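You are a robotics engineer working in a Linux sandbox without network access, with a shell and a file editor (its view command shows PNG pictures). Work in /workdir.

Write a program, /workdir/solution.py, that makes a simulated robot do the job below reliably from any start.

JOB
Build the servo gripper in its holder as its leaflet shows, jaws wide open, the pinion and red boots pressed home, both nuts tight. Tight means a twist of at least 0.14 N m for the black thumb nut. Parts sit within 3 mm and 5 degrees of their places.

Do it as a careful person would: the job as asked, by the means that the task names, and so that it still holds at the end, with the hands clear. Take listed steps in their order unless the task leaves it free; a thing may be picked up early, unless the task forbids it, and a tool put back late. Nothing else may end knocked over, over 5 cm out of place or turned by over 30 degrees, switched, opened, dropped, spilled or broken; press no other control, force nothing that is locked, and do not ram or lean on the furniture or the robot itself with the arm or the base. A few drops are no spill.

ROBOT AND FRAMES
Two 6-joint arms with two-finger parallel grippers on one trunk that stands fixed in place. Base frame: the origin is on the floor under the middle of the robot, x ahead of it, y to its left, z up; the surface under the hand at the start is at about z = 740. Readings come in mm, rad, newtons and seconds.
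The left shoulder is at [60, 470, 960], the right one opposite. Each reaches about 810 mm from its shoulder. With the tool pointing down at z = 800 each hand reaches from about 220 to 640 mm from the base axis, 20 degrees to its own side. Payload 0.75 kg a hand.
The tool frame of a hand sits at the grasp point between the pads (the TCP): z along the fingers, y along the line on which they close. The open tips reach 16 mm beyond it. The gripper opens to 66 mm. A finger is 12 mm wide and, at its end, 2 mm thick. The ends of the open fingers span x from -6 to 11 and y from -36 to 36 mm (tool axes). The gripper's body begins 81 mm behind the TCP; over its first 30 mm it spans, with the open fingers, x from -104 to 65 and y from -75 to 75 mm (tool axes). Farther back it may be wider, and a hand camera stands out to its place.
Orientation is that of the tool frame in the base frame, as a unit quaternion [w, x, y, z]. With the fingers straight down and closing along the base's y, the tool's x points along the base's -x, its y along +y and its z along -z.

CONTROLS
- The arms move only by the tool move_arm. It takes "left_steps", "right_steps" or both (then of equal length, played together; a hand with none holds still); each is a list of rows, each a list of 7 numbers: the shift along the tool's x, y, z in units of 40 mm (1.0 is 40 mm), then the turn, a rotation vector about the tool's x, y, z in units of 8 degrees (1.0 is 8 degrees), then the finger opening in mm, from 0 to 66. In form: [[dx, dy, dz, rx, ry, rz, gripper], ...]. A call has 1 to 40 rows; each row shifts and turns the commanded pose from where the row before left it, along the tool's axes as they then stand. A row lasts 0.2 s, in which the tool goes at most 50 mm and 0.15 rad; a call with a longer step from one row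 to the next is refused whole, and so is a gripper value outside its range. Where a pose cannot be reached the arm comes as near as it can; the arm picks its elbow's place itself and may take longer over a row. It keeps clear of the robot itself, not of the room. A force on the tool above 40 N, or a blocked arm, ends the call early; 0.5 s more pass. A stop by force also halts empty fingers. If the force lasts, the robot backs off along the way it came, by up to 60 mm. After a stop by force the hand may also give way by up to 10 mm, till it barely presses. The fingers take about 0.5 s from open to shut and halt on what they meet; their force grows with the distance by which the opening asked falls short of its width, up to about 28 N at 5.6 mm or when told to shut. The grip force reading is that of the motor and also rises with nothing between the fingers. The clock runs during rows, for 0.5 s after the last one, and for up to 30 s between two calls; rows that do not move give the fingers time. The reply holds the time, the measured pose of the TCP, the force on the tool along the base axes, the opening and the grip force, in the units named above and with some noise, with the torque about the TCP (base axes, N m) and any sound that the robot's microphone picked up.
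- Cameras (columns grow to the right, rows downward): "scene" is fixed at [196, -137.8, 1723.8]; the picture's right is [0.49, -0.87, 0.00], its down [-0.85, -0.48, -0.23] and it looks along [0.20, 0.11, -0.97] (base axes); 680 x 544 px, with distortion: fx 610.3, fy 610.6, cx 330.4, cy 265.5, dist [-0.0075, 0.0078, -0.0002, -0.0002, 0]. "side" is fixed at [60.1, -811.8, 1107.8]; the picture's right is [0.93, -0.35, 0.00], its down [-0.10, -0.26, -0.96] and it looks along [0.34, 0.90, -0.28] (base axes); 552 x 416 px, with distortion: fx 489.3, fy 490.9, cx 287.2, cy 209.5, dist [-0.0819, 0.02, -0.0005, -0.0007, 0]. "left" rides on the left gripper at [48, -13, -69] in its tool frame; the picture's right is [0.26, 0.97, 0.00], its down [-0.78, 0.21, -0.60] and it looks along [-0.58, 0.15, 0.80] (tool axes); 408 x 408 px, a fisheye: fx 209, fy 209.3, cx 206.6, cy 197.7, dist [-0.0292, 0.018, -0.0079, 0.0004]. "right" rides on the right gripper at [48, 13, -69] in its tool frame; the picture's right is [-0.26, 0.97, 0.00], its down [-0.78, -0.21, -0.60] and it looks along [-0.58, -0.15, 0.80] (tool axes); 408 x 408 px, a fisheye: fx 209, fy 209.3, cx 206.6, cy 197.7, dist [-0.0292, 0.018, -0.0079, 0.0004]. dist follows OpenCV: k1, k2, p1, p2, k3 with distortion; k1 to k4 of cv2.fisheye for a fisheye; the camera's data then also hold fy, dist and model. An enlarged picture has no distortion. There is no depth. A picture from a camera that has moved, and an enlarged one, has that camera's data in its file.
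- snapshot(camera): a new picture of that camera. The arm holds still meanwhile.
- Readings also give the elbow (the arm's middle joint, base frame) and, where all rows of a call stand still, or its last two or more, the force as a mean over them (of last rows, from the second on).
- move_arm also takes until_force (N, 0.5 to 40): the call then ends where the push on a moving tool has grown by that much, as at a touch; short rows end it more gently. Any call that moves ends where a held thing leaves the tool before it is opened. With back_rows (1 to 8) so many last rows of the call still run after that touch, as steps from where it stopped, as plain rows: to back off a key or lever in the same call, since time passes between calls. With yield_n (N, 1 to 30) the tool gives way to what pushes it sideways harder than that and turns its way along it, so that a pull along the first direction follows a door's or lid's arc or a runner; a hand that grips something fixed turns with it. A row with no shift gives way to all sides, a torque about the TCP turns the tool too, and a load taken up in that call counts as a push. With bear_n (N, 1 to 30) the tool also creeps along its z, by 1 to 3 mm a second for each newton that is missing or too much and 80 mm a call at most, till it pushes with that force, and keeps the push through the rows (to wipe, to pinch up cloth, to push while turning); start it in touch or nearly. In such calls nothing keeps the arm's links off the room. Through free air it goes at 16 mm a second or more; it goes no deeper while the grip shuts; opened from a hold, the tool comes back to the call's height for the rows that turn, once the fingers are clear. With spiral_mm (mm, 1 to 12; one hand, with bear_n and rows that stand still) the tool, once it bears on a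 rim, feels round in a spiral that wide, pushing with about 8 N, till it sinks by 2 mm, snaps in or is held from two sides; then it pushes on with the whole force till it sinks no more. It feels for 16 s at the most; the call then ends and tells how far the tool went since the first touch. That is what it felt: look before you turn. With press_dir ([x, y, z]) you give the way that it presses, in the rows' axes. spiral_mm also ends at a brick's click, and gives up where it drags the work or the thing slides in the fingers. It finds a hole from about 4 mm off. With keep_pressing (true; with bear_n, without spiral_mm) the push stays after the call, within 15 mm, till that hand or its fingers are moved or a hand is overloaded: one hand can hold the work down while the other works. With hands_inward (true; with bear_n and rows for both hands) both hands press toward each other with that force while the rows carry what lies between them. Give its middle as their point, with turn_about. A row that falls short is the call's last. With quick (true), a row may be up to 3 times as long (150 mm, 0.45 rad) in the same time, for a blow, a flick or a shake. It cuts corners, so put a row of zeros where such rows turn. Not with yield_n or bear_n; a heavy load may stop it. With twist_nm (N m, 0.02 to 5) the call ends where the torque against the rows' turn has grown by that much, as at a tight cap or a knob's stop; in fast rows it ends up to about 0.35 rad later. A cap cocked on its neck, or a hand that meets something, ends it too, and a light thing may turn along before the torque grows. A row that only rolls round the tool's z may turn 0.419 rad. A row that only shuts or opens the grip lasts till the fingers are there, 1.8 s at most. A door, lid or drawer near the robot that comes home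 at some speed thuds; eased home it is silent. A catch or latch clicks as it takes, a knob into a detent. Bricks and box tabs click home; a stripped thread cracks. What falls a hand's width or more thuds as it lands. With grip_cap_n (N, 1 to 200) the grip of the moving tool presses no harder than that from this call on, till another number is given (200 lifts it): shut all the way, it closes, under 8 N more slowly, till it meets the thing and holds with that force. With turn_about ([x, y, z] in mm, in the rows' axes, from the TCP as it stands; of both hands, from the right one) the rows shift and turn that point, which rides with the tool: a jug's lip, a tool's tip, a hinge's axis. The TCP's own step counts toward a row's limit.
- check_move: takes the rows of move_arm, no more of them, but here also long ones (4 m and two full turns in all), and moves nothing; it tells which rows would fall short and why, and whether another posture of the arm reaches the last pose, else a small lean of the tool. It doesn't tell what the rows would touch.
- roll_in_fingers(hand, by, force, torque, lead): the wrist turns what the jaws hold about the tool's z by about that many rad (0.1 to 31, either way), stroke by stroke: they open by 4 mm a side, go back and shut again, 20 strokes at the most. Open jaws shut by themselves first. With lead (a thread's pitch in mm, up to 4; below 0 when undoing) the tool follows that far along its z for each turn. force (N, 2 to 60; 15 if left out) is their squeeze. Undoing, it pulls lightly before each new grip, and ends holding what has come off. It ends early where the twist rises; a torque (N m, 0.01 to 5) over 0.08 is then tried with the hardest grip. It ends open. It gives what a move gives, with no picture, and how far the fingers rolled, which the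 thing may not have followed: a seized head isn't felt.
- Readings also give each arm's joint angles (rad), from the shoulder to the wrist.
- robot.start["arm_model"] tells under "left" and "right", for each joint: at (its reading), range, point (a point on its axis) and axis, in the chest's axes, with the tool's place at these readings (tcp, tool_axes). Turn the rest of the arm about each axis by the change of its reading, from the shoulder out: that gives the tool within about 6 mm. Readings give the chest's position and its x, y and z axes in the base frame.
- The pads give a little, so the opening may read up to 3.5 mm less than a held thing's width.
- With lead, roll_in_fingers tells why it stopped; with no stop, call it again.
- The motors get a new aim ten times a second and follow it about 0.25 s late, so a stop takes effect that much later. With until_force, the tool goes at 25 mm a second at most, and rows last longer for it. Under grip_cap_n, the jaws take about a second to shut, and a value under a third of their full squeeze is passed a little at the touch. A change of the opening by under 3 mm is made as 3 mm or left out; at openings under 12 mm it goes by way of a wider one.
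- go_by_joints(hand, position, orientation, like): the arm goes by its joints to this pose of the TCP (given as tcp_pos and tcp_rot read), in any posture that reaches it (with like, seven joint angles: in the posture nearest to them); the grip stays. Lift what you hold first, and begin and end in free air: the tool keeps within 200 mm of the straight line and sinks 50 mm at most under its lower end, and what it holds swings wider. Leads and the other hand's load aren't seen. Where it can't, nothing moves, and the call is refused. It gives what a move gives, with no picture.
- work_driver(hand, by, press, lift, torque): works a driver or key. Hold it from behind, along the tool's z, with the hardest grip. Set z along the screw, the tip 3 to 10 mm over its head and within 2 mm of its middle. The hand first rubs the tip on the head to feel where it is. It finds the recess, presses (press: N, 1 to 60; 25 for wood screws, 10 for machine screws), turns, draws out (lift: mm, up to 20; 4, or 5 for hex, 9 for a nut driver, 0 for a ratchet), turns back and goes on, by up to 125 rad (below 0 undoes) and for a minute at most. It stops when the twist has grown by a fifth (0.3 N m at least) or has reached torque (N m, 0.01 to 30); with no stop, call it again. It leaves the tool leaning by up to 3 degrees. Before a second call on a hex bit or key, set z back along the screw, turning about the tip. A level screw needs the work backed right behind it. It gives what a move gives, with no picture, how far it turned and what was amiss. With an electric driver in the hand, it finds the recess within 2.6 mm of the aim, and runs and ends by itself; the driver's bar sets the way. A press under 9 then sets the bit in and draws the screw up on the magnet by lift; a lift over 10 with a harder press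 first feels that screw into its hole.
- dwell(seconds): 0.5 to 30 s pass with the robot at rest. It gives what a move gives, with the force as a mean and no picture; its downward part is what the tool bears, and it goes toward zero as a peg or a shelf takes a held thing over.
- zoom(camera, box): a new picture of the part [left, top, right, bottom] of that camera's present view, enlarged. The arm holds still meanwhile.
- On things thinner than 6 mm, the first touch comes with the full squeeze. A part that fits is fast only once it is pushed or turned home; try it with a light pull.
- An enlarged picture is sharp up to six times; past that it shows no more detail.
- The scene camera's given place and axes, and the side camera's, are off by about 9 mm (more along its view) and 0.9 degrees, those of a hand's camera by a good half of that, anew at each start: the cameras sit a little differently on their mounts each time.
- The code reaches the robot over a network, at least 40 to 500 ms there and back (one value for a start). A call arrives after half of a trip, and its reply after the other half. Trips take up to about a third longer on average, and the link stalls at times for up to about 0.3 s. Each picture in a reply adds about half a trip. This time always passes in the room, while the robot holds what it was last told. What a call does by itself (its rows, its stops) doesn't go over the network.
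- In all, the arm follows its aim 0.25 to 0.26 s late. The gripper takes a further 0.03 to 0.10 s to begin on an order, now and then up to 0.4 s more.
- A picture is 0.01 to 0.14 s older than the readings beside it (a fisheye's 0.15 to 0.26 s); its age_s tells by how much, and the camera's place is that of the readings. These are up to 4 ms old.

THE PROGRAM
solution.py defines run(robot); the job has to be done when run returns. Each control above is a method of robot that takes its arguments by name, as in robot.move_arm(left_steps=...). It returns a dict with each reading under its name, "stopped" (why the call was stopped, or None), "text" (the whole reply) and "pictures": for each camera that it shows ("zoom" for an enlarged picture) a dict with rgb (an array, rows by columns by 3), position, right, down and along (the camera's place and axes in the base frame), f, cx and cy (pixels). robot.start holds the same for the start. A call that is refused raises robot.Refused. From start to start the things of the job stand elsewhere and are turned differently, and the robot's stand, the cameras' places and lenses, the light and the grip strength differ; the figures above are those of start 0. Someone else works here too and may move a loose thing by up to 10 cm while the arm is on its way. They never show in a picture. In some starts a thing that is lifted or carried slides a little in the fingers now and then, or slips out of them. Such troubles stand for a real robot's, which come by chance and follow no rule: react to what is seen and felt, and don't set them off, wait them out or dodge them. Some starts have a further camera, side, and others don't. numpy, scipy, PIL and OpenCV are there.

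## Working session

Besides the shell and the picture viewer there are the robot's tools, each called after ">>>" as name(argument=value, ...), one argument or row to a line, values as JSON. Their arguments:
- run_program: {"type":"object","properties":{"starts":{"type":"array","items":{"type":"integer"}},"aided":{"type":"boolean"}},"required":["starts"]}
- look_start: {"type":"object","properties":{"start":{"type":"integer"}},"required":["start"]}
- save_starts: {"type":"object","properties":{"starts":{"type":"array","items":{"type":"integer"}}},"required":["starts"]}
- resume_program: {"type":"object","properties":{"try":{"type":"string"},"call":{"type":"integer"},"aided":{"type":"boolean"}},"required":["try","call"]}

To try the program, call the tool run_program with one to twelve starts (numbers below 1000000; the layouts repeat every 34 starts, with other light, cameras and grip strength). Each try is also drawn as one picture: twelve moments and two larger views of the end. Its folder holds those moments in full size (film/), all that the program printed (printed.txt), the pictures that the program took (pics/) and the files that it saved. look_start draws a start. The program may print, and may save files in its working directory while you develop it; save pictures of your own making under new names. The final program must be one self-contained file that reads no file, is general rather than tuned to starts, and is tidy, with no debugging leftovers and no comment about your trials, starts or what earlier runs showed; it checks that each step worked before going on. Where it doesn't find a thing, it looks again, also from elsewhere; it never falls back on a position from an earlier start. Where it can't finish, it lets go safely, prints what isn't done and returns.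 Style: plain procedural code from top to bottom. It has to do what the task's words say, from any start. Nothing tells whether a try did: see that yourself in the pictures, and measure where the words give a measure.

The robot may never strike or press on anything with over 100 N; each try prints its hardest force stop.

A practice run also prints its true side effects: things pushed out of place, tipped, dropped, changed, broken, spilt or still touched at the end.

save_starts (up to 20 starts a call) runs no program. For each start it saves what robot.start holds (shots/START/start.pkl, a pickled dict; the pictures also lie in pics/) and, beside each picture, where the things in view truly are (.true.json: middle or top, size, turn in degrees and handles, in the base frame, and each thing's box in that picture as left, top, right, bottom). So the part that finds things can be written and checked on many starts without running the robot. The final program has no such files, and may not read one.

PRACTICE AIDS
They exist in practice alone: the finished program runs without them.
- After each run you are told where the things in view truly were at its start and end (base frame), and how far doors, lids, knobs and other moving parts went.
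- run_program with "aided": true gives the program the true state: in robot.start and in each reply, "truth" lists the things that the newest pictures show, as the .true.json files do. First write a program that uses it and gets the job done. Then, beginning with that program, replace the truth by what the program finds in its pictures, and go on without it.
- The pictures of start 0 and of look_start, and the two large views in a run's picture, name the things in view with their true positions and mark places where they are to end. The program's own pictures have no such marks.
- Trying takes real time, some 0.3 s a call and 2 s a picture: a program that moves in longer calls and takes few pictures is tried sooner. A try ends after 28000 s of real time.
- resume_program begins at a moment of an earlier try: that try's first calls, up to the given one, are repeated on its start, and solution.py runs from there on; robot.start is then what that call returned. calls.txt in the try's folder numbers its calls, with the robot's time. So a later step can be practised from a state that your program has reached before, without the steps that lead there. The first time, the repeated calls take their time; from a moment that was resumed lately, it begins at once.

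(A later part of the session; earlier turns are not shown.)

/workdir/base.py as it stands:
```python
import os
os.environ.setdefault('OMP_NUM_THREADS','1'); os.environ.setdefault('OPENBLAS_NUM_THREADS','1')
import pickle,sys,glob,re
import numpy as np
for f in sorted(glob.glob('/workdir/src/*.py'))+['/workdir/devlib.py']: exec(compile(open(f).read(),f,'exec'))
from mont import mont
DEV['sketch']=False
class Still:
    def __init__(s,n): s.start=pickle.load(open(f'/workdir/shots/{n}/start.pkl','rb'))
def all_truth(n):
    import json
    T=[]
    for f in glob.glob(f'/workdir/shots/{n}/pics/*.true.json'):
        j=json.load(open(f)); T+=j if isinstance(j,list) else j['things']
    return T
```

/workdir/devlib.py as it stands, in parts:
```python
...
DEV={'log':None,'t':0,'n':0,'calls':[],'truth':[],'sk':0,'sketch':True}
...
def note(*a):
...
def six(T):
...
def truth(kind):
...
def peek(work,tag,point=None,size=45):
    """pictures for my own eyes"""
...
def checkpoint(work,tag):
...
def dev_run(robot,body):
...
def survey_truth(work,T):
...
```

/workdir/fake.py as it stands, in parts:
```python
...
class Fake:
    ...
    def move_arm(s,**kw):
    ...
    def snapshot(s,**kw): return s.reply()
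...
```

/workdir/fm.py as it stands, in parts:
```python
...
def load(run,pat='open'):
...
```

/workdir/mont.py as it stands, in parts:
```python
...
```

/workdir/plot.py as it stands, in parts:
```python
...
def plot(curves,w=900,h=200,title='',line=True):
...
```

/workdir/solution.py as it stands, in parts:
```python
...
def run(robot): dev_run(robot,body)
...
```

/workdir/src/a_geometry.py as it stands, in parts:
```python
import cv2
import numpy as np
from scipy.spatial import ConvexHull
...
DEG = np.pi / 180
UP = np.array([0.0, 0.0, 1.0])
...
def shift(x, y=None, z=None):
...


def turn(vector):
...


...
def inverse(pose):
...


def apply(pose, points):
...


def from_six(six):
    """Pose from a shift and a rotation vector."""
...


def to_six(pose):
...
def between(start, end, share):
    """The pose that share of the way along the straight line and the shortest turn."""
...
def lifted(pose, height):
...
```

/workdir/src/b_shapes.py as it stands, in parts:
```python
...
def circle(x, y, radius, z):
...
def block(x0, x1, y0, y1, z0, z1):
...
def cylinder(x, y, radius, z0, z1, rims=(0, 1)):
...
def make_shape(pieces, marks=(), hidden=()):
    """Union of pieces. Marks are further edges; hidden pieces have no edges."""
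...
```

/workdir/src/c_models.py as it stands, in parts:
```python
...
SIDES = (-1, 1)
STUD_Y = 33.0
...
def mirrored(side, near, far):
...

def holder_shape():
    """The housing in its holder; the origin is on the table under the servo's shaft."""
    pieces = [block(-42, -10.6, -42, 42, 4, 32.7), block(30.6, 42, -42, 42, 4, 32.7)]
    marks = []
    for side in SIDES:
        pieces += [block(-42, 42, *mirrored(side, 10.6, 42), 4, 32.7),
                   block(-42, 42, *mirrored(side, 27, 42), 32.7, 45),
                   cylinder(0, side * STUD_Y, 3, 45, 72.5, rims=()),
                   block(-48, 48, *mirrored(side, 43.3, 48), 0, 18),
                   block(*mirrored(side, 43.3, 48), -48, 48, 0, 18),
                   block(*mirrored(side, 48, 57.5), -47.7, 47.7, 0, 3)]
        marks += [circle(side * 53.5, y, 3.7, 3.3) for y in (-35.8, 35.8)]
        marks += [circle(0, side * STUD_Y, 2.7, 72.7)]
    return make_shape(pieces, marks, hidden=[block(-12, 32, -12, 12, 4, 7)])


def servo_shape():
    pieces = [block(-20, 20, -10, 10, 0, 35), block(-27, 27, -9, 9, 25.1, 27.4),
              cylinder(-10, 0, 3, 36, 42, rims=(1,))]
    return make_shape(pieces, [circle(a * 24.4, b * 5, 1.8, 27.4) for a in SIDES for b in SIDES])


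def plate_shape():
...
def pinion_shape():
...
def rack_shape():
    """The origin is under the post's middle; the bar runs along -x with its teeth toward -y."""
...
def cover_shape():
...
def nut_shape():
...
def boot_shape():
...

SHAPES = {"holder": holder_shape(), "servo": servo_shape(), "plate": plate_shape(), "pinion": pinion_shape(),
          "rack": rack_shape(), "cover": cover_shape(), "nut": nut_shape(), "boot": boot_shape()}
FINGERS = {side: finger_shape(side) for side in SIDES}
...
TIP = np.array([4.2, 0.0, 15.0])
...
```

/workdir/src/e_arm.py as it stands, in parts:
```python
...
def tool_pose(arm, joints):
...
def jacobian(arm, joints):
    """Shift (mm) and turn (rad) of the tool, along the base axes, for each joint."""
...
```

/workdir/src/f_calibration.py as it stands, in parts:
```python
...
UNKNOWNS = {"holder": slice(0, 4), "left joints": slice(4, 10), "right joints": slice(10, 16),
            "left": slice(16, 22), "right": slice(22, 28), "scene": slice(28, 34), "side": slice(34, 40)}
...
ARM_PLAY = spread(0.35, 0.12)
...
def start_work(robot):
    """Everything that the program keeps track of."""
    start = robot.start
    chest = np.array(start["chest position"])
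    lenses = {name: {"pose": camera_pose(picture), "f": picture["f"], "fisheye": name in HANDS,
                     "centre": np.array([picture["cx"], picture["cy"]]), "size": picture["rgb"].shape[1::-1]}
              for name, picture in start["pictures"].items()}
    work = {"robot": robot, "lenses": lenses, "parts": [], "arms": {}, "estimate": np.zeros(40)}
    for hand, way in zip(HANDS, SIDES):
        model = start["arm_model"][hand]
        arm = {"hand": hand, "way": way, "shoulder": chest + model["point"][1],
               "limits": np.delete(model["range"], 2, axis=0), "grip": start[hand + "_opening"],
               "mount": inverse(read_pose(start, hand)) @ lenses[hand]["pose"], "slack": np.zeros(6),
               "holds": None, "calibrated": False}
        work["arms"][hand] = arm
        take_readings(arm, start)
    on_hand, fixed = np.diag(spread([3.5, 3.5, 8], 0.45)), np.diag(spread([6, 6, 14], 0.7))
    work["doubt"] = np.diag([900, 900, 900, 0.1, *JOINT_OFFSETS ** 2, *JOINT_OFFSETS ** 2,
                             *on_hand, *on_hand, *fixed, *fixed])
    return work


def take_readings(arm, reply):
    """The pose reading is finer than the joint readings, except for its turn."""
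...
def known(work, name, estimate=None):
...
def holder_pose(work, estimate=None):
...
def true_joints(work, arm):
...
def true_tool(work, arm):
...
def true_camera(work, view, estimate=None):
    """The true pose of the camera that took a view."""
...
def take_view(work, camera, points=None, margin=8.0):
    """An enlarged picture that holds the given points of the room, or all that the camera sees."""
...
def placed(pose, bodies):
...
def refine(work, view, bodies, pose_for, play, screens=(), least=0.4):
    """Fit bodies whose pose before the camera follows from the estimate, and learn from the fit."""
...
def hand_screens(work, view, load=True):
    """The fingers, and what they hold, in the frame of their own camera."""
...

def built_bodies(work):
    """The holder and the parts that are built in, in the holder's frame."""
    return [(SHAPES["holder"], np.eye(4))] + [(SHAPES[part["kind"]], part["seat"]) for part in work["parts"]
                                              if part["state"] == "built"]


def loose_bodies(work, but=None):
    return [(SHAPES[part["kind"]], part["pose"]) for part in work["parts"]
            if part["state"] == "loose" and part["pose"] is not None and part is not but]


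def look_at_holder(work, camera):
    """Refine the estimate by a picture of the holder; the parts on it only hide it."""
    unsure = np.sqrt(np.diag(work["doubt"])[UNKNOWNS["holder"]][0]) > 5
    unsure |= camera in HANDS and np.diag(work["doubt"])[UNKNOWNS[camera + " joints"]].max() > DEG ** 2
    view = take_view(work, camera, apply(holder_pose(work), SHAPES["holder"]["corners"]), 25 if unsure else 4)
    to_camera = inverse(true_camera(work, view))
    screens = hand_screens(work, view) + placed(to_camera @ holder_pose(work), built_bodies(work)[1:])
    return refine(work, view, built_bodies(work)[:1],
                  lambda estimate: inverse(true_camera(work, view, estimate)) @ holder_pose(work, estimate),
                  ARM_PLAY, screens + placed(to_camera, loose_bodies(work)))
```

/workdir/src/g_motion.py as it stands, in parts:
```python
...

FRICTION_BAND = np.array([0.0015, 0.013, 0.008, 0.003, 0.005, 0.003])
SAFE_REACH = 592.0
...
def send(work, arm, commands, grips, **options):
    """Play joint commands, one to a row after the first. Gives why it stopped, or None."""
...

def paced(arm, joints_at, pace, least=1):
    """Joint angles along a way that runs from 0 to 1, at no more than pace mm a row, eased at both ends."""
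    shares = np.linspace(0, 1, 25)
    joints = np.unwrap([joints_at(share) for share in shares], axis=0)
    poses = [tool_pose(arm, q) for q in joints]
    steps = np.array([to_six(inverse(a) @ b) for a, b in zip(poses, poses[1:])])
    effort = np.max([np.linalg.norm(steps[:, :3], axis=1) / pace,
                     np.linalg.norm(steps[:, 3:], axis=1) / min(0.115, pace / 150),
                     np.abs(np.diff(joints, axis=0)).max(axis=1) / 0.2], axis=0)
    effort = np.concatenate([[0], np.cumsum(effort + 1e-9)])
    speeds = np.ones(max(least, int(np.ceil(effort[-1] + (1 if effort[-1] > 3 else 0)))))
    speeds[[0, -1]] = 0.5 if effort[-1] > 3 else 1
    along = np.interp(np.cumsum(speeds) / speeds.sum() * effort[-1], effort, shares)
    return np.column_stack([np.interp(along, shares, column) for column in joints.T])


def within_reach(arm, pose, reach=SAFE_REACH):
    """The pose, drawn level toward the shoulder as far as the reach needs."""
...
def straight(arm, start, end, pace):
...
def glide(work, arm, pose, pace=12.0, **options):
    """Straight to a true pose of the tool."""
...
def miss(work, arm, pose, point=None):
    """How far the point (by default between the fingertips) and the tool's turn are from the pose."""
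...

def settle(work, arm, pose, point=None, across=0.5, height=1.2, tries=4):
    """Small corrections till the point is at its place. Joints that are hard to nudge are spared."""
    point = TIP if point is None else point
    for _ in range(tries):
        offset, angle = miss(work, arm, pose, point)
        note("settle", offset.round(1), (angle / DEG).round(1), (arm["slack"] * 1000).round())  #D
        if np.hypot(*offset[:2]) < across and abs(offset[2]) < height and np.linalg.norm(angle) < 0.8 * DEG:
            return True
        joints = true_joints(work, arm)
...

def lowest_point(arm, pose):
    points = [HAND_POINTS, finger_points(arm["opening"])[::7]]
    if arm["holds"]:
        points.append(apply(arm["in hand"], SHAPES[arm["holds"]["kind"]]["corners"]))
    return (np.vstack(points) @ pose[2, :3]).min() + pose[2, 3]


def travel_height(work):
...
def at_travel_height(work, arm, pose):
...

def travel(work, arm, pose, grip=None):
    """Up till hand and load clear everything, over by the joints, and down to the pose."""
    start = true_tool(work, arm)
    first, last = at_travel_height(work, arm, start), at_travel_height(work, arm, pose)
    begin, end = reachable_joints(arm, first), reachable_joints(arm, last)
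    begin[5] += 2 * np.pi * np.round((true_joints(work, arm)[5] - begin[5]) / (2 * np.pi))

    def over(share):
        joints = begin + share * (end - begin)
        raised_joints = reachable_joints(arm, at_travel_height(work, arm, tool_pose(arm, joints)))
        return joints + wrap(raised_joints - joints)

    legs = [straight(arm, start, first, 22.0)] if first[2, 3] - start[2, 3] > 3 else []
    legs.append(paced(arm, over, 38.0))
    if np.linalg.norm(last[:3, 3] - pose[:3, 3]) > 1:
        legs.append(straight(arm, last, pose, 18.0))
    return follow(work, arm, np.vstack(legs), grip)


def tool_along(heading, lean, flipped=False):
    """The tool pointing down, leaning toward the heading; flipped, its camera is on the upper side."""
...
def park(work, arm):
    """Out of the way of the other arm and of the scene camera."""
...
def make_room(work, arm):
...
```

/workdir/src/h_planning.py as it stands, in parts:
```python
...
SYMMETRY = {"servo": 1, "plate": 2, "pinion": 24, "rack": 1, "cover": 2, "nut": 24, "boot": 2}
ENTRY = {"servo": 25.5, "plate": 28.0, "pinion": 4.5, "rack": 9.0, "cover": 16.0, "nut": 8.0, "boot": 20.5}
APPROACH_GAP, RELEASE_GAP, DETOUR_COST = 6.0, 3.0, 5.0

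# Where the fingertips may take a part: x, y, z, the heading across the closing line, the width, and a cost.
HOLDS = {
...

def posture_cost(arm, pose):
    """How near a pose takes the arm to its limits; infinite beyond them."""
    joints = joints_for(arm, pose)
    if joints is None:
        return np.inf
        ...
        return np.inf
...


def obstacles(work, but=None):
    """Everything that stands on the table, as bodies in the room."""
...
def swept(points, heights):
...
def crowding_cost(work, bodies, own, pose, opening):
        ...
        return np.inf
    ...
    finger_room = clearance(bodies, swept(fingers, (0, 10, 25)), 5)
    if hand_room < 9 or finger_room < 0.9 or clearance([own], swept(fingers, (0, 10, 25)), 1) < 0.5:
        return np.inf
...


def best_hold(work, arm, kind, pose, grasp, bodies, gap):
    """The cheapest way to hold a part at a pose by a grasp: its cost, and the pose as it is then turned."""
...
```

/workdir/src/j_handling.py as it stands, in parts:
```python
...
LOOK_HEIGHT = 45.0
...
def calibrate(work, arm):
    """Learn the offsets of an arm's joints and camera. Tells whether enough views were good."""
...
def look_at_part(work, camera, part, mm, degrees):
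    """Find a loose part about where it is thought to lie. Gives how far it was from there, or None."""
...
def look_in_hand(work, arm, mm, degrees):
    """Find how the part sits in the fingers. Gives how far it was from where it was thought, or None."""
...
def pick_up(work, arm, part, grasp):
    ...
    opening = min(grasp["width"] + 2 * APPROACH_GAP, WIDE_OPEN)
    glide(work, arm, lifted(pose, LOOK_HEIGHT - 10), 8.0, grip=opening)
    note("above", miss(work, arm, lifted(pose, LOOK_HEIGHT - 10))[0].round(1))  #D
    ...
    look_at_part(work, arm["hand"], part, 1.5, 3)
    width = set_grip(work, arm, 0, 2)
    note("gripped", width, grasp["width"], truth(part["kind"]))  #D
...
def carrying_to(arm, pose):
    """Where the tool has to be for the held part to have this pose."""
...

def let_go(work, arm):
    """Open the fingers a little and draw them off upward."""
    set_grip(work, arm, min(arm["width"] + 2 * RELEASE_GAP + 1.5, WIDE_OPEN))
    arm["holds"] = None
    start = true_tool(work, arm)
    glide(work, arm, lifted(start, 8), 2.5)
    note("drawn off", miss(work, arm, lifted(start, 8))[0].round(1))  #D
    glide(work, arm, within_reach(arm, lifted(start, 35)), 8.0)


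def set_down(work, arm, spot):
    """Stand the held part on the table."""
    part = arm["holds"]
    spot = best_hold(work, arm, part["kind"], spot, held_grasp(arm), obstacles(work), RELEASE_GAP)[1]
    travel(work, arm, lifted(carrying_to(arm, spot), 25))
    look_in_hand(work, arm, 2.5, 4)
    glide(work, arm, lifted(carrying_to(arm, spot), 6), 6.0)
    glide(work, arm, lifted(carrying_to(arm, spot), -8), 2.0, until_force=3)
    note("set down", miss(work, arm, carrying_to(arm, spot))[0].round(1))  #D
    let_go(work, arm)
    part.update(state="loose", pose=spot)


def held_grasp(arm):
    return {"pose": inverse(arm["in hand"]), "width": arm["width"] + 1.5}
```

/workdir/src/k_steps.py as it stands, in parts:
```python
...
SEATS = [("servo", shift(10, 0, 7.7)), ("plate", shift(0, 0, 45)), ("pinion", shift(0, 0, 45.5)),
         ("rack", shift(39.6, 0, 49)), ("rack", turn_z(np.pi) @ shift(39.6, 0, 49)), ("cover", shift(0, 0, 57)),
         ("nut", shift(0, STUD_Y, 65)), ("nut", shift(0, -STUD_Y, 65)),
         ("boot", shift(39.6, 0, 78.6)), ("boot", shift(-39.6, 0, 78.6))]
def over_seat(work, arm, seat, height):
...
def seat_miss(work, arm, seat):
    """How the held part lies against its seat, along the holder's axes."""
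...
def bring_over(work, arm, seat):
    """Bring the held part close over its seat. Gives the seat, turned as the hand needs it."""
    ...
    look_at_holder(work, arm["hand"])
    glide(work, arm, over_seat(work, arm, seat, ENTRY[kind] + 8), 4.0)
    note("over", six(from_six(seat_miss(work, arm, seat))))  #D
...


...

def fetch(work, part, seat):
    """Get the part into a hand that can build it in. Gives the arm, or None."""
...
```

```bash
cd /workdir; cat > t11.py <<'E'
from base import *
w=start_work(Still(2))
for run in('010_start2','010_start8'):
  out=pickle.load(open(f'runs/{run}/sysid.pkl','rb'))
  for h,(c0,L) in out.items():
    arm=w['arms'][h]
    S=np.array([l[0][-1]-l[1] for l in L]); J=jacobian(arm,c0); J[:3]/=1000
    W=np.array([np.r_[l[3],l[4]] for l in L]); S=S-S.mean(0); W=W-W.mean(0)
    res=[]
    for name,M in(('full',np.linalg.inv(J.T)),('damp.05',np.linalg.solve(J@J.T+.05**2*np.eye(6),J)),('damp.02',np.linalg.solve(J@J.T+.02**2*np.eye(6),J)),('pos',np.vstack([np.linalg.pinv(J[:3].T),np.zeros((3,6))]))):
        wt=np.array([1,1,1,25,25,25])*([1,1,1,0,0,0] if name=='pos' else 1)
        A=np.vstack([-M*s*wt[:,None] for s in S]); k=np.linalg.lstsq(A,(W*wt).ravel(),rcond=None)[0]
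        print(run[4:],h,name,k.round(0),'res',((A@k).reshape(-1,6)/np.maximum(wt,1)-W).std(0).round(2))
    print('   sd',W.std(0).round(2))
E
python3 t11.py
```

```text
start2 right full [-10.  14.   6.  -2.  -5.  -1.] res [4.3  4.11 2.01 0.14 0.16 0.06]
start2 right damp.05 [-9. 18.  7. -2. -6. -1.] res [4.28 4.09 1.96 0.14 0.16 0.06]
start2 right damp.02 [-10.  14.   6.  -2.  -6.  -1.] res [4.3  4.1  2.   0.14 0.16 0.06]
start2 right pos [-21. 196. 153. 265. 283.   0.] res [3.35 3.07 1.61 0.14 0.15 0.05]
   sd [4.47 4.26 2.18 0.14 0.15 0.05]
start2 left full [ 2.  8.  2. -2. -4.  1.] res [4.06 4.18 2.25 0.15 0.12 0.07]
start2 left damp.05 [ 0. 12.  2. -2. -5.  1.] res [4.04 4.16 2.19 0.15 0.12 0.07]
start2 left damp.02 [ 2.  9.  2. -2. -4.  1.] res [4.06 4.17 2.24 0.15 0.12 0.07]
start2 left pos [  7. 160. 135. 522. 278.  -0.] res [2.95 3.21 1.28 0.14 0.12 0.07]
   sd [4.15 4.28 2.36 0.14 0.12 0.07]
start8 right full [-13.  10.   1.   1. -11.  -1.] res [4.26 3.94 2.15 0.14 0.16 0.05]
start8 right damp.05 [-14.  13.   1.   1. -12.  -1.] res [4.26 3.94 2.11 0.14 0.16 0.05]
start8 right damp.02 [-13.  10.   1.   1. -11.  -1.] res [4.26 3.94 2.15 0.14 0.16 0.05]
start8 right pos [ 38. 182. 206.  98. 394.   0.] res [2.96 2.65 1.66 0.15 0.16 0.05]
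   sd [4.37 4.05 2.29 0.15 0.16 0.05]
start8 left full [ 1.  9. -2. -3. -7. -0.] res [4.11 4.3  2.3  0.14 0.15 0.08]
start8 left damp.05 [-4. 13. -2. -3. -8. -0.] res [4.11 4.29 2.24 0.14 0.15 0.08]
start8 left damp.02 [ 0.  9. -2. -3. -7. -0.] res [4.11 4.3  2.29 0.14 0.15 0.08]
start8 left pos [ 71. 183.  97. 371. 382.  -0.] res [2.82 3.06 1.35 0.14 0.15 0.08]
   sd [4.19 4.41 2.41 0.14 0.15 0.08]
```

```bash
cd /workdir; cat > solution.py <<'E'
import sys; sys.path.insert(0,'/workdir')
from base import *
def run(robot): dev_run(robot,body)
def body(robot):
    work=start_work(robot); work['estimate'][:4]=[485,0,740,0]
    for a in work['arms'].values(): park(work,a)
    rng=np.random.default_rng(0); out=[]
    KP=np.array([100,265,227,78,50,10.])
    for h,lean,xy,off in(('right',20,(600,-170),0),('left',30,(610,130),.6)):
        arm=work['arms'][h]; make_room(work,arm)
        p=shift(*xy,770); p=p@tool_along(np.arctan2(*(p[:3,3]-arm['shoulder'])[1::-1])+off,lean*DEG)@shift(-TIP)
        travel(work,arm,p,0)
        glide(work,arm,lifted(p,-10),3,rest=False)
        glide(work,arm,lifted(p,-45),3,rest=False,until_force=5)
        q0=arm['joints'].copy(); J=jacobian(arm,q0); J[:3]+=np.cross(J[3:].T,tool_pose(arm,q0)[:3,:3]@TIP).T; J[:3]/=1000
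        c=q0.copy(); L=[]
        for k in range(30):
            fz=rng.uniform(8,26); F=np.array([*rng.uniform(-.22,.22,2)*fz,-fz]) if k>5 else np.array([0,0,-[5,10,15,20,25,12][k]])
            c1=q0+J[:3].T@F/KP
            send(work,arm,[c,(c+c1)/2,c1,c1],[0]*3); c=c1
            L.append((c.copy(),arm['joints'].copy(),np.r_[arm['force'],arm['torque']]))
            if k<6: note(h,F,arm['force'],arm['torque'],'tip',(apply(tool_pose(arm,arm['joints']),TIP)-apply(tool_pose(arm,q0),TIP)).round(1),'dq',((arm['joints']-q0)*1000).round())
        send(work,arm,[c,(c+q0)/2,q0],[0]*2); arm['slack']*=0; out.append((h,q0,L))
    pickle.dump(out,open('sysid.pkl','wb'))
E
```

```text
(no output)
```

>>> run_program(
  starts=[2],
  aided=true,
)

```text
start 2: the program ran to its end; ended at 118 s after 71 calls; force stops 0; side effects: none; picture: runs/012_start2/film.png
truly, at the start (base frame, mm): gripper servo middle [377.0, -57.0, 761.0], turned -120.0 degrees; guide plate middle [494.0, 130.0, 746.0], turned -96.0 degrees; gripper cover middle [440.0, -165.0, 744.0], turned -132.0 degrees; rack jaw middle [359.0, 136.0, 765.0], turned 73.0 degrees; rack jaw middle [289.0, 196.0, 765.0], turned -169.0 degrees; pinion middle [356.0, -218.0, 752.0], turned -147.0 degrees; finger boot middle [287.0, 3.0, 749.0], turned 113.0 degrees; black thumb nut middle [521.0, -109.0, 748.0], turned -80.0 degrees; finger boot middle [399.0, 72.0, 749.0], turned -171.0 degrees; black thumb nut middle [312.0, 57.0, 748.0], turned -32.0 degrees; battery middle [328.0, -275.0, 747.0], turned -86.0 degrees; gripper housing middle [485.0, -5.0, 778.0], turned -90.0 degrees; battery middle [286.0, -275.0, 747.0], turned -93.0 degrees; yellow gear motor middle [405.0,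 -275.0, 751.0], turned -90.0 degrees; rover wheel middle [406.0, -355.0, 771.0], turned 0.0 degrees; bumper middle [303.0, -385.0, 749.0], turned -96.0 degrees
truly, at the end (base frame, mm): gripper servo middle [377.0, -57.0, 761.0], turned -120.0 degrees; guide plate middle [494.0, 130.0, 746.0], turned -96.0 degrees; gripper cover middle [440.0, -165.0, 744.0], turned -132.0 degrees; rack jaw middle [359.0, 136.0, 765.0], turned 73.0 degrees; rack jaw middle [289.0, 196.0, 765.0], turned -169.0 degrees; pinion middle [356.0, -218.0, 752.0], turned -147.0 degrees; finger boot middle [287.0, 3.0, 749.0], turned 113.0 degrees; black thumb nut middle [521.0, -109.0, 748.0], turned -80.0 degrees; finger boot middle [399.0, 72.0, 749.0], turned -171.0 degrees; black thumb nut middle [312.0, 57.0, 748.0], turned -32.0 degrees; gripper housing middle [485.0, -5.0, 778.0], turned -90.0 degrees; leaflet middle [727.0, -66.0, 873.0], turned -87.0 degrees; spacer sleeve middle [310.0, -470.0, 754.0], turned 90.0 degrees; spacer sleeve middle [316.0, -520.0, 754.0], turned 90.0 degrees; bumper middle [303.0, -385.0, 749.0], turned -96.0 degrees; spacer sleeve middle [310.0, -570.0, 754.0], turned 90.0 degrees
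```

```bash
cd /workdir; cat runs/012_start2/log.txt | cut -c1-170; sed -i "s/for run in('010_start2','010_start8')/for run in('012_start2',)/; s/for h,(c0,L) in out.items()/for h,c0,L in out/; s/l\[0\]\[-1\]-l\[1\]/l[0]-l[1]/; s/np.r_\[l\[3\],l\[4\]\]/l[2]/" t11.py; python3 t11.py
```

```text
5 16 TEXT stopped in row 5 (right hand): the force on the tool changed by as much as was asked; the commanded pose now lies on the row's line, as far along as the tool go
6 17 right [0 0 -5] [-7.2 -3.6 3.8] [0.02 -0.19 0.04] tip [-1.9 -0.7 -1.9] dq [0. 2. 0. 1. 8. -0.]
7 18 right [0 0 -10] [-2.9 -2.6 4.7] [0.03 0.12 -0.01] tip [-5.4 -3.1 -9.2] dq [0. 13. -1. -2. 18. 4.]
8 20 right [0 0 -15] [-3.3 -1.7 8.1] [0.09 -0.28 0. ] tip [-5.4 -3.2 -9.2] dq [-0. 13. 0. -1. 17. 3.]
9 21 right [0 0 -20] [8.1 3.5 13.9] [-0.14 0.25 0.02] tip [-5.3 -3.3 -9.3] dq [-0. 15. -3. -2. 21. 4.]
10 23 right [0 0 -25] [14.7 6.5 17.9] [-0.03 0.25 -0.04] tip [-5.3 -3.3 -9.4] dq [0. 14. -3. -3. 20. 3.]
11 24 right [0 0 -12] [2.7 0.1 7.8] [-0.04 0.08 0.01] tip [-5.4 -3.1 -9.3] dq [1. 14. -3. -5. 20. 5.]
40 74 TEXT stopped in row 2 (left hand): the force on the tool changed by as much as was asked; the commanded pose now lies on the row's line, as far along as the tool go
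41 75 left [0 0 -5] [-1.5 1.7 1.8] [-0.03 -0.09 -0.02] tip [-3.1 2.2 -4.6] dq [-0. -1. 15. 0. -3. 3.]
42 76 left [0 0 -10] [-7.9 7.4 5.1] [-0.06 -0.01 0.03] tip [-7.5 5.9 -15.3] dq [-1. 15. 14. 6. 10. -4.]
43 78 left [0 0 -15] [-2. 1.4 9.6] [-0.04 0.08 0.02] tip [-7.4 6.1 -15.3] dq [0. 18. 7. 4. 17. -1.]
44 79 left [0 0 -20] [-4.8 4. 14.3] [-0.16 -0.2 -0.16] tip [-7.3 6.1 -15.3] dq [0. 20. 3. 6. 21. -3.]
45 81 left [0 0 -25] [9. -7. 19.2] [0.02 0.18 0.17] tip [-7.1 6.2 -15.3] dq [-0. 19. 6. 4. 18. -2.]
46 82 left [0 0 -12] [8.1 -6.8 6.1] [0.13 0.21 0.16] tip [-7.3 6.1 -15.3] dq [1. 15. 16. -3. 9. 5.]
71 118 END cpu 1
start2 right full [ 17. -22.   1.  12.  11.  -8.] res [6.46 3.47 4.75 0.12 0.18 0.04]
start2 right damp.05 [ 18. -26.   3.  12.  12.  -7.] res [6.39 3.43 4.84 0.12 0.18 0.05]
start2 right damp.02 [ 17. -23.   1.  12.  11.  -8.] res [6.45 3.46 4.77 0.12 0.18 0.05]
start2 right pos [ 73. 212. 173.  35. 183.   0.] res [4.86 2.6  1.89 0.15 0.21 0.04]
   sd [6.82 3.73 4.11 0.15 0.21 0.04]
start2 left full [ -6. -10.  -5.  -2.   5.   4.] res [6.85 5.74 5.88 0.13 0.15 0.09]
start2 left damp.05 [ -7. -13.  -6.  -3.   6.   5.] res [6.83 5.73 5.92 0.13 0.15 0.09]
start2 left damp.02 [ -6. -11.  -5.  -2.   5.   4.] res [6.85 5.74 5.89 0.13 0.15 0.09]
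start2 left pos [ 32. 183.  86. 735. 193.  -0.] res [4.91 4.62 2.39 0.16 0.18 0.09]
   sd [6.84 5.65 5.65 0.16 0.18 0.09]
```

```bash
cd /workdir; cat > t12.py <<'E'
from base import *
from plot import *
w=start_work(Still(2)); rows=[]
for h,c0,L in pickle.load(open(f'runs/012_start2/sysid.pkl','rb')):
    arm=w['arms'][h]; L=L[1:]
    S=np.array([l[0]-l[1] for l in L]); J=jacobian(arm,c0); J[:3]/=1000
    W=np.array([l[2] for l in L]); tau=-(W[:,:3]@J[:3]+W[:,3:]@J[3:])
    print(h,c0.round(2),'\n',J[:3].round(2)); 
    A=np.c_[S[:,[0,1,2,3,4]],np.ones(len(S))]; K=np.linalg.lstsq(A,tau,rcond=None)[0]; print(K.T.round(0),(A@K-tau).std(0))
    rows.append(np.hstack([plot([(S[:,j]*1000,tau[:,j])],300,250,f'{h} j{j}',False) for j in range(5)]))
cv2.imwrite('v/a.png',np.vstack(rows))
E
python3 t12.py
```

```text
right [ 0.51  0.95  1.08  0.01  0.76 -0.01] 
 [[-0.3  -0.17 -0.28 -0.07 -0.16 -0.  ]
 [ 0.54 -0.09 -0.15  0.12 -0.09 -0.  ]
 [ 0.   -0.62 -0.34  0.   -0.07 -0.  ]]
[[ 69.  -4.  18.  11.  -0.  -0.]
 [-68. 282. -45. 200.  20.   2.]
 [-82. 163.  -8. 250. 106.   0.]
 [ 15.   0.   2.  10.  -0.  -0.]
 [-40.  30.  12. 121.  85.  -0.]
 [ -1.   0.   0.   6.   1.  -0.]] [0.33 1.27 1.55 0.11 0.77 0.06]
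left [ 0.65  1.03  0.94 -0.46  0.8   0.96] 
 [[-0.34 -0.15 -0.23 -0.1  -0.11  0.  ]
 [-0.55  0.11  0.18 -0.09  0.16  0.  ]
 [ 0.   -0.64 -0.35 -0.06 -0.06  0.  ]]
[[ 91. -26.  28. -53.  23.   1.]
 [-51. 279.  -3. 174. -91.  -1.]
 [-70. 156. -19. 223.  10.  -1.]
 [ 13.  19.   8.  13.   3.  -0.]
 [-46.  27. -12. 119.  48.  -1.]
 [  2.  -0.   2.  -4.  -2.  -0.]] [0.54 1.08 1.47 0.13 0.84 0.04]
```

View /workdir/v/a.png

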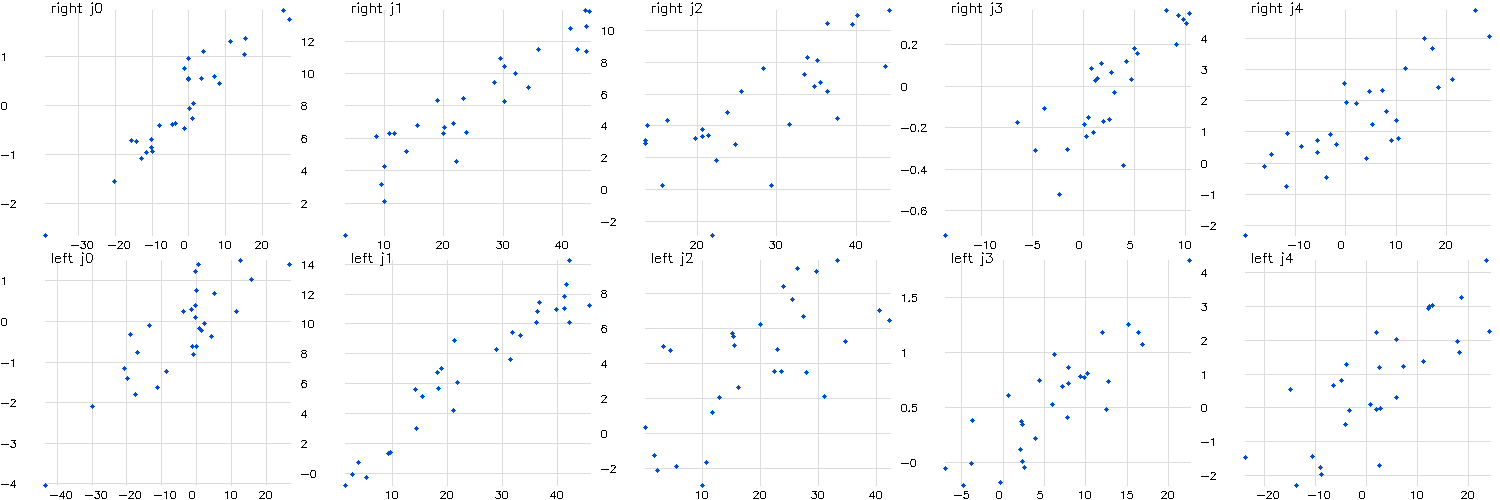

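```bash
cd /workdir; python3 - <<'E'
import re
p='src/g_motion.py'; s=open(p).read()
a=s.index('FRICTION_BAND = '); b=s.index('def paced(')
s=s[:a]+'''FRICTION_BAND = np.array([0.002, 0.016, 0.006, 0.003, 0.005, 0.003])
STIFFNESS = np.array([75, 245, 225, 60, 70, 10]) * 1000.0
SAFE_REACH = 592.0
WIDE_OPEN = 66.0
ROW_UNITS = np.array([40, 40, 40, 8 * DEG, 8 * DEG, 8 * DEG])


def point_slopes(arm, joints, point):
    """The Jacobian for a point that rides with the tool."""
    slopes = jacobian(arm, joints)
    slopes[:3] += np.cross(slopes[3:].T, tool_pose(arm, joints)[:3, :3] @ point).T
    return slopes


def pressing_lead(arm, newtons, point=TIP):
    """How far each command has to lead its joint for the point to press straight down."""
    return -newtons * point_slopes(arm, arm["joints"], point)[2] / STIFFNESS


def send(work, arm, commands, grip, **options):
    """Play joint commands, one to a row. Gives why it stopped, or None.

    Rows are relative, so the arm's slack (how far its command leads it) is kept count of.
    """
    before = arm["joints"]
    poses = [tool_pose(arm, joints) for joints in [before + arm["slack"], *commands]]
    rows = []
    for start, end, opening in zip(poses, poses[1:], np.broadcast_to(grip, len(commands))):
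        step = to_six(inverse(start) @ end)
        count = int(max(np.linalg.norm(step[:3]) / 48, np.linalg.norm(step[3:]) / 0.14)) + 1
        stages = [between(start, end, share) for share in np.linspace(0, 1, count + 1)]
        rows += [[*map(float, to_six(inverse(a) @ b) / ROW_UNITS), float(np.clip(opening, 0, WIDE_OPEN))]
                 for a, b in zip(stages, stages[1:])]
    for first in range(0, len(rows), 40):
        reply = work["robot"].move_arm(**{arm["hand"] + "_steps": rows[first:first + 40]}, **options)
        for each in work["arms"].values():
            take_readings(each, reply)
        if reply["stopped"]:
            break
    arm["grip"], arm["slack"] = rows[-1][6], commands[-1] - arm["joints"]
    if reply["stopped"] or "bear_n" in options:
        arm["slack"] = pressing_lead(arm, max(arm["force"][2], 0))
    if arm["force"][2] < 9:
        arm["slack"] = np.clip(arm["slack"], -FRICTION_BAND, FRICTION_BAND)
    return reply["stopped"]


def leads_for(arm, path):
    """For each step of a path in joint angles, the lead that overcomes the friction."""
    lead, leads = np.clip(arm["slack"], -FRICTION_BAND, FRICTION_BAND), []
    for row in range(1, len(path)):
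        ahead = path[min(row + 1, len(path) - 1)] - path[row - 1]
        lead = np.where(np.abs(ahead) > 0.0003, np.sign(ahead) * FRICTION_BAND, lead)
        leads.append(lead)
    return np.array(leads)


def follow(work, arm, path, grip=None, **options):
    """Go through true joint angles, one to a row."""
    path = np.vstack([arm["joints"], np.array(path) - known(work, arm["hand"] + " joints")])
    leads = leads_for(arm, path)
    stopped = send(work, arm, path[1:] + leads, arm["grip"] if grip is None else grip, **options)
    if not stopped and arm["force"][2] < 9 and np.abs(path[-1] - path[0]).max() > 0.25:
        arm["slack"] = leads[-1]
    return stopped


'''+s[b:]
a=s.index('def settle('); b=s.index('def lowest_point(')
s=s[:a]+'''def nudge(work, arm, pose, point=TIP, pace=2.5, grip=None):
    """A short move. Each joint that moves lands a little off, so those that can be spared stay put."""
    joints, scale = true_joints(work, arm), 1 / np.array([0.4, 0.4, 1.0, 0.7 * DEG, 0.7 * DEG, 0.4 * DEG])
    offset, angle = miss(work, arm, pose, point)
    slopes, wanted = point_slopes(arm, joints, point) * scale[:, None], np.concatenate([offset, angle]) * scale
    choices = []
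    for moving in itertools.product((0, 1), repeat=6):
        free = slopes * moving
        step = np.linalg.solve(free.T @ free + 900 * np.eye(6), free.T @ wanted)
        scatter = np.where(step * arm["slack"] > 0, 0.0007, 0.0012) * np.linalg.norm(free, axis=0)
        choices.append((np.sum((slopes @ step - wanted) ** 2) + np.sum(scatter ** 2), step))
    step = min(choices, key=lambda choice: choice[0])[1]
    if np.abs(step).max() > 0.06:
        return glide(work, arm, pose, 2 * pace, grip=grip)
    count = int(np.linalg.norm(offset) / pace) + 1
    return follow(work, arm, [joints + step * (row + 1) / count for row in range(count)], grip)


def sink(work, arm, pose, heights, point=TIP, grip=None):
    """Down to heights over a pose, stage by stage. Tells whether each stage was reached."""
    for height in heights:
        stopped = nudge(work, arm, lifted(pose, height), point, grip=grip)
        offset, angle = miss(work, arm, lifted(pose, height), point)
        note("sink", height, offset.round(1), (angle / DEG).round(1), arm["force"].round())  #D
        if stopped or arm["force"][2] > 9:
            return False
    return offset[2] > -2


def set_grip(work, arm, opening, rows=1, **options):
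    send(work, arm, [arm["joints"] + arm["slack"]] * rows, opening, **options)
    return arm["opening"]


def press_down(work, arm, forces, point=TIP):
    """Press straight down where the hand is, with each of these forces in turn."""
    for newtons in forces:
        lead = pressing_lead(arm, newtons, point)
        end = arm["joints"] + lead + np.sign(lead) * FRICTION_BAND * [0, 1, 0, 0, 0, 0]
        start = arm["joints"] + arm["slack"]
        if send(work, arm, [(start + end) / 2, end, end], arm["grip"]):
            break


def ease_off(work, arm):
    """Take back whatever push the hand has, without moving it."""
    send(work, arm, [arm["joints"] + arm["slack"] * share for share in (0.5, 0)], arm["grip"])


'''+s[b:]
a=s.index('def travel(work'); b=s.index('    begin, end = reachable_joints')
s=s[:a]+'''def rise(work, arm):
    """Straight up till hand and load clear everything on the table."""
    for _ in range(3):
        start = true_tool(work, arm)
        if lowest_point(arm, start) > travel_height(work) - 7:
            break
        glide(work, arm, at_travel_height(work, arm, start), 18.0)


def travel(work, arm, pose, grip=None):
    """Up, over by the joints, and down to the pose."""
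    rise(work, arm)
    first, last = at_travel_height(work, arm, true_tool(work, arm)), at_travel_height(work, arm, pose)
'''+s[b:]
s=s.replace('''    legs = [straight(arm, start, first, 22.0)] if first[2, 3] - start[2, 3] > 3 else []
    legs.append(paced(arm, over, 38.0))
''','''    legs = [paced(arm, over, 38.0)]
''')
open(p,'w').write(s)

p='src/a_geometry.py'; s=open(p).read()
s=s.replace('import cv2\n','import itertools\n\nimport cv2\n'); open(p,'w').write(s)

p='src/c_models.py'; s=open(p).read()
a=s.index('def holder_shape'); b=s.index('def servo_shape')
s=s[:a]+'''def housing_shape():
    """The origin is on the table under the servo's shaft."""
    pieces = [block(-42, -10.6, -42, 42, 4, 32.7), block(30.6, 42, -42, 42, 4, 32.7)]
    for side in SIDES:
        pieces += [block(-42, 42, *mirrored(side, 10.6, 42), 4, 32.7),
                   block(-42, 42, *mirrored(side, 27, 42), 32.7, 45),
                   cylinder(0, side * STUD_Y, 3, 45, 72.5, rims=())]
    return make_shape(pieces, [circle(0, side * STUD_Y, 2.7, 72.7) for side in SIDES],
                      hidden=[block(-12, 32, -12, 12, 4, 7)])


def holder_shape():
    """The tray that the housing stands in, with a millimetre of play."""
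    pieces = []
    for side in SIDES:
        pieces += [block(-48, 48, *mirrored(side, 43.3, 48), 0, 18),
                   block(*mirrored(side, 43.3, 48), -48, 48, 0, 18),
                   block(*mirrored(side, 48, 57.5), -47.7, 47.7, 0, 3)]
    return make_shape(pieces, [circle(side * 53.5, y, 3.7, 3.3) for side in SIDES for y in (-35.8, 35.8)])


'''+s[b:]
s=s.replace('''SHAPES = {"holder": holder_shape(), "servo": servo_shape(), "plate": plate_shape(), "pinion": pinion_shape(),
          "rack": rack_shape(), "cover": cover_shape(), "nut": nut_shape(), "boot": boot_shape()}''','''SHAPES = {"holder": holder_shape(), "housing": housing_shape(), "servo": servo_shape(), "plate": plate_shape(),
          "pinion": pinion_shape(), "rack": rack_shape(), "cover": cover_shape(), "nut": nut_shape(),
          "boot": boot_shape()}''')
open(p,'w').write(s)

p='src/f_calibration.py'; s=open(p).read()
a=s.index('def built_bodies'); b=s.index('def loose_bodies')
s=s[:a]+'''def built_bodies(work, but=None):
    """The holder, the housing and the parts that are built in, in the housing's frame."""
    return [(SHAPES["holder"], np.eye(4)), (SHAPES["housing"], np.eye(4))] + [
        (SHAPES[part["kind"]], part["seat"]) for part in work["parts"] if part["state"] == "built" and part is not but]


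'''+s[b:]
a=s.index('def look_at_holder')
s=s[:a]+'''def housing_touched(work):
    """The housing may have slid in its holder."""
    work["touched"] = True
    work["doubt"][UNKNOWNS["holder"], UNKNOWNS["holder"]] += np.diag([0.8, 0.8, 0.0, 0.8 * DEG]) ** 2


def look_at_housing(work, camera):
    """Refine the estimate by a picture of the housing and of what is rigid with it."""
    rigid = ["housing", "plate", "cover"] + ([] if work["touched"] else ["holder"])
    is_rigid = [any(shape is SHAPES[kind] for kind in rigid) for shape, _ in built_bodies(work)]
    bodies = list(itertools.compress(built_bodies(work), is_rigid))
    others = list(itertools.compress(built_bodies(work), np.logical_not(is_rigid)))
    unsure = np.diag(work["doubt"])[UNKNOWNS["holder"]][0] > 25
    unsure |= camera in HANDS and np.diag(work["doubt"])[UNKNOWNS[camera + " joints"]].max() > DEG ** 2
    corners = np.vstack([apply(holder_pose(work) @ pose, shape["corners"]) for shape, pose in bodies])
    view = take_view(work, camera, corners, 25 if unsure else 4)
    screens = placed(inverse(true_camera(work, view)), placed(holder_pose(work), others) + loose_bodies(work))
    return refine(work, view, bodies,
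                  lambda estimate: inverse(true_camera(work, view, estimate)) @ holder_pose(work, estimate),
                  ARM_PLAY, screens + hand_screens(work, view))


'''
s=s.replace('"parts": [], "arms": {},','"parts": [], "arms": {}, "touched": False,')
open(p,'w').write(s)

p='src/h_planning.py'; s=open(p).read()
a=s.index('# Where the fingertips'); b=s.index('def posture_cost')
s=s[:a]+'''# Where the fingertips may take a part: x, y, the z of their lowest corner, the heading across
# the closing line, the width, and a cost.
HOLDS = {
    "servo": [(x, 0, 25, 0, 20, 0.02 * abs(x)) for x in (-8, 0, 10)] + [(0, 0, 30, 90, 40, 2.0)],
    "plate": [(x, 0, 6.2, 0, 49.2, 0.03 * x) for x in (15, 21, 30)],
    "pinion": [(0, 0, 15, 0, 12, 0)],
    "rack": [(0, 0, 23, 0, 16, 0), (0, 0, 23, 90, 12, 0.2)],
    "cover": [(0, y, 2.2, 90, 36, 0.03 * y) for y in (0, 12, 20, 27)],
    "nut": [(0, 0, 7, 0, 21.4, 0)],
    "boot": [(0, 0, 9, 0, 22.8, 0)],
}


def grasps_for(kind):
    """Poses of the tool in the part's frame, each with the width that it grips and a cost."""
    grasps = []
    for x, y, z, heading, width, cost in HOLDS[kind]:
        for lean in np.arange(0 if SYMMETRY[kind] > 2 else -70, 71, 5) * DEG:
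            place = shift(x, y, z + np.cos(lean) + 5.1 * abs(np.sin(lean)))
            for flipped in (False, True):
                pose = place @ tool_along(heading * DEG, lean, flipped) @ shift(-TIP)
                grasps.append({"pose": pose, "width": width, "cost": cost + (lean / 0.7) ** 2})
    return grasps


'''+s[b:]
s=s.replace('swept(fingers, (0, 10, 25)), 1) < 0.5','swept(fingers, (0, 10, 25)), 2) < 1.2')
open(p,'w').write(s)

p='src/j_handling.py'; s=open(p).read()
s=s.replace('look_at_holder','look_at_housing')
a=s.index('    glide(work, arm, lifted(pose, LOOK_HEIGHT - 10)'); b=s.index('    width = set_grip(work, arm, 0, 2)')
s=s[:a]+'''    glide(work, arm, lifted(pose, 24), 6.0, grip=opening)
    if not sink(work, arm, pose, (14, 5, 0)):
        return False
    look_at_part(work, arm["hand"], part, 1.5, 3)
'''+s[b:]
a=s.index('def let_go'); b=s.index('def held_grasp')
s=s[:a]+'''def let_go(work, arm):
    """Open the fingers a little and draw them off upward."""
    ease_off(work, arm)
    start = true_tool(work, arm)
    set_grip(work, arm, min(arm["width"] + 2 * RELEASE_GAP + 2.5, WIDE_OPEN))
    note("opened", miss(work, arm, start)[0].round(1), arm["force"].round())  #D
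    arm["holds"] = None
    nudge(work, arm, lifted(start, 8))
    note("drawn off", miss(work, arm, lifted(start, 8))[0].round(1), arm["force"].round())  #D
    glide(work, arm, within_reach(arm, lifted(start, 40)), 8.0)


def set_down(work, arm, spot):
    """Stand the held part on the table."""
    part = arm["holds"]
    spot = best_hold(work, arm, part["kind"], spot, held_grasp(arm), obstacles(work), RELEASE_GAP)[1]
    travel(work, arm, lifted(carrying_to(arm, spot), 25))
    look_in_hand(work, arm, 2.5, 4)
    sink(work, arm, carrying_to(arm, spot), (12, 4, -2.5))
    let_go(work, arm)
    part.update(state="loose", pose=spot)


'''+s[b:]
open(p,'w').write(s)

p='src/k_steps.py'; s=open(p).read()
s=s.replace('look_at_holder','look_at_housing')
a=s.index('    glide(work, arm, over_seat(work, arm, seat, ENTRY[kind] + 8)'); b=s.index('def fetch')
s=s[:a]+'''    sink(work, arm, over_seat(work, arm, seat, ENTRY[kind]), (11,), arm["in hand"][:3, 3])
    look_in_hand(work, arm, 0.6, 1)
    look_at_housing(work, arm["hand"])
    return seat


def lower_in(work, arm, seat):
    kind, point = arm["holds"]["kind"], arm["in hand"][:3, 3]
    for _ in range(3):
        sink(work, arm, over_seat(work, arm, seat, ENTRY[kind]), (6, 2), point)
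        off = seat_miss(work, arm, seat)
        if np.hypot(*off[:2]) < 0.7 and abs(off[5]) < 0.6 * DEG:
            break
        nudge(work, arm, over_seat(work, arm, seat, ENTRY[kind] + 11), point)
    peek(work, "over")  #D
    housing_touched(work)
    if not sink(work, arm, over_seat(work, arm, seat, 0), np.arange(ENTRY[kind] - 4, -3, -6), point):
        peek(work, "blocked")  #D
        tool = true_tool(work, arm)
        set_grip(work, arm, 0, 3, bear_n=5, spiral_mm=3, press_dir=list(tool[:3, :3].T @ -UP))
        note("spiralled", six(from_six(seat_miss(work, arm, seat))), arm["force"])  #D
    sink(work, arm, over_seat(work, arm, seat, 0), (-3,), point)
    note("lowered", six(from_six(seat_miss(work, arm, seat))), arm["force"])  #D
    return seat_miss(work, arm, seat)[2] < 1.5


'''+s[b:]
open(p,'w').write(s)
E
cat > solution.py <<'E'
import sys; sys.path.insert(0,'/workdir')
from base import *
def run(robot): dev_run(robot,body)
def body(robot):
    DEV['sketch']=True
    work=start_work(robot)
    for a in work['arms'].values(): park(work,a)
    r=robot.snapshot(camera='scene')
    survey_truth(work,r['truth']+robot.start['truth'])
    for a in work['arms'].values(): calibrate(work,a)
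    checkpoint(work,'calibrated')
    for kind,seat in SEATS[:3]:
        part=[p for p in work['parts'] if p['kind']==kind and p['state']=='loose'][0]
        arm=fetch(work,part,seat)
        if arm is None: return
        seat=bring_over(work,arm,seat)
        checkpoint(work,'over '+kind)
        ok=lower_in(work,arm,seat); peek(work,'lowered')
        if kind=='pinion':
            for f in (8,14,20,26,32):
                press_down(work,arm,[f],arm['in hand'][:3,3]); note('pressed',f,six(from_six(seat_miss(work, arm, seat))), arm["force"])
            look_in_hand(work,arm,2,3); peek(work,'pressed')
        let_go(work,arm); part.update(state='built',seat=seat); peek(work,'let go')
        look_at_housing(work,arm['hand'])
        robot.snapshot(camera='side'); note('truth',truth(kind),truth('holder'))
        checkpoint(work,'done '+kind)
        if not ok: return
E
python3 fake.py 2; tail -3 /tmp/fake/log.txt | cut -c1-170
```

```text
138 168 truth [([356.0, -218.0, 752.0], -147.0, 0, [740.0, 765.0]), ([356.0, -218.0, 752.0], -147.0, 0, [740.0, 765.0]), ([356.0, -218.0, 752.0], -147.0, 0, [740.0, 765.0
138 168 CHECKPOINT done pinion cpu 2
138 168 END cpu 2
```

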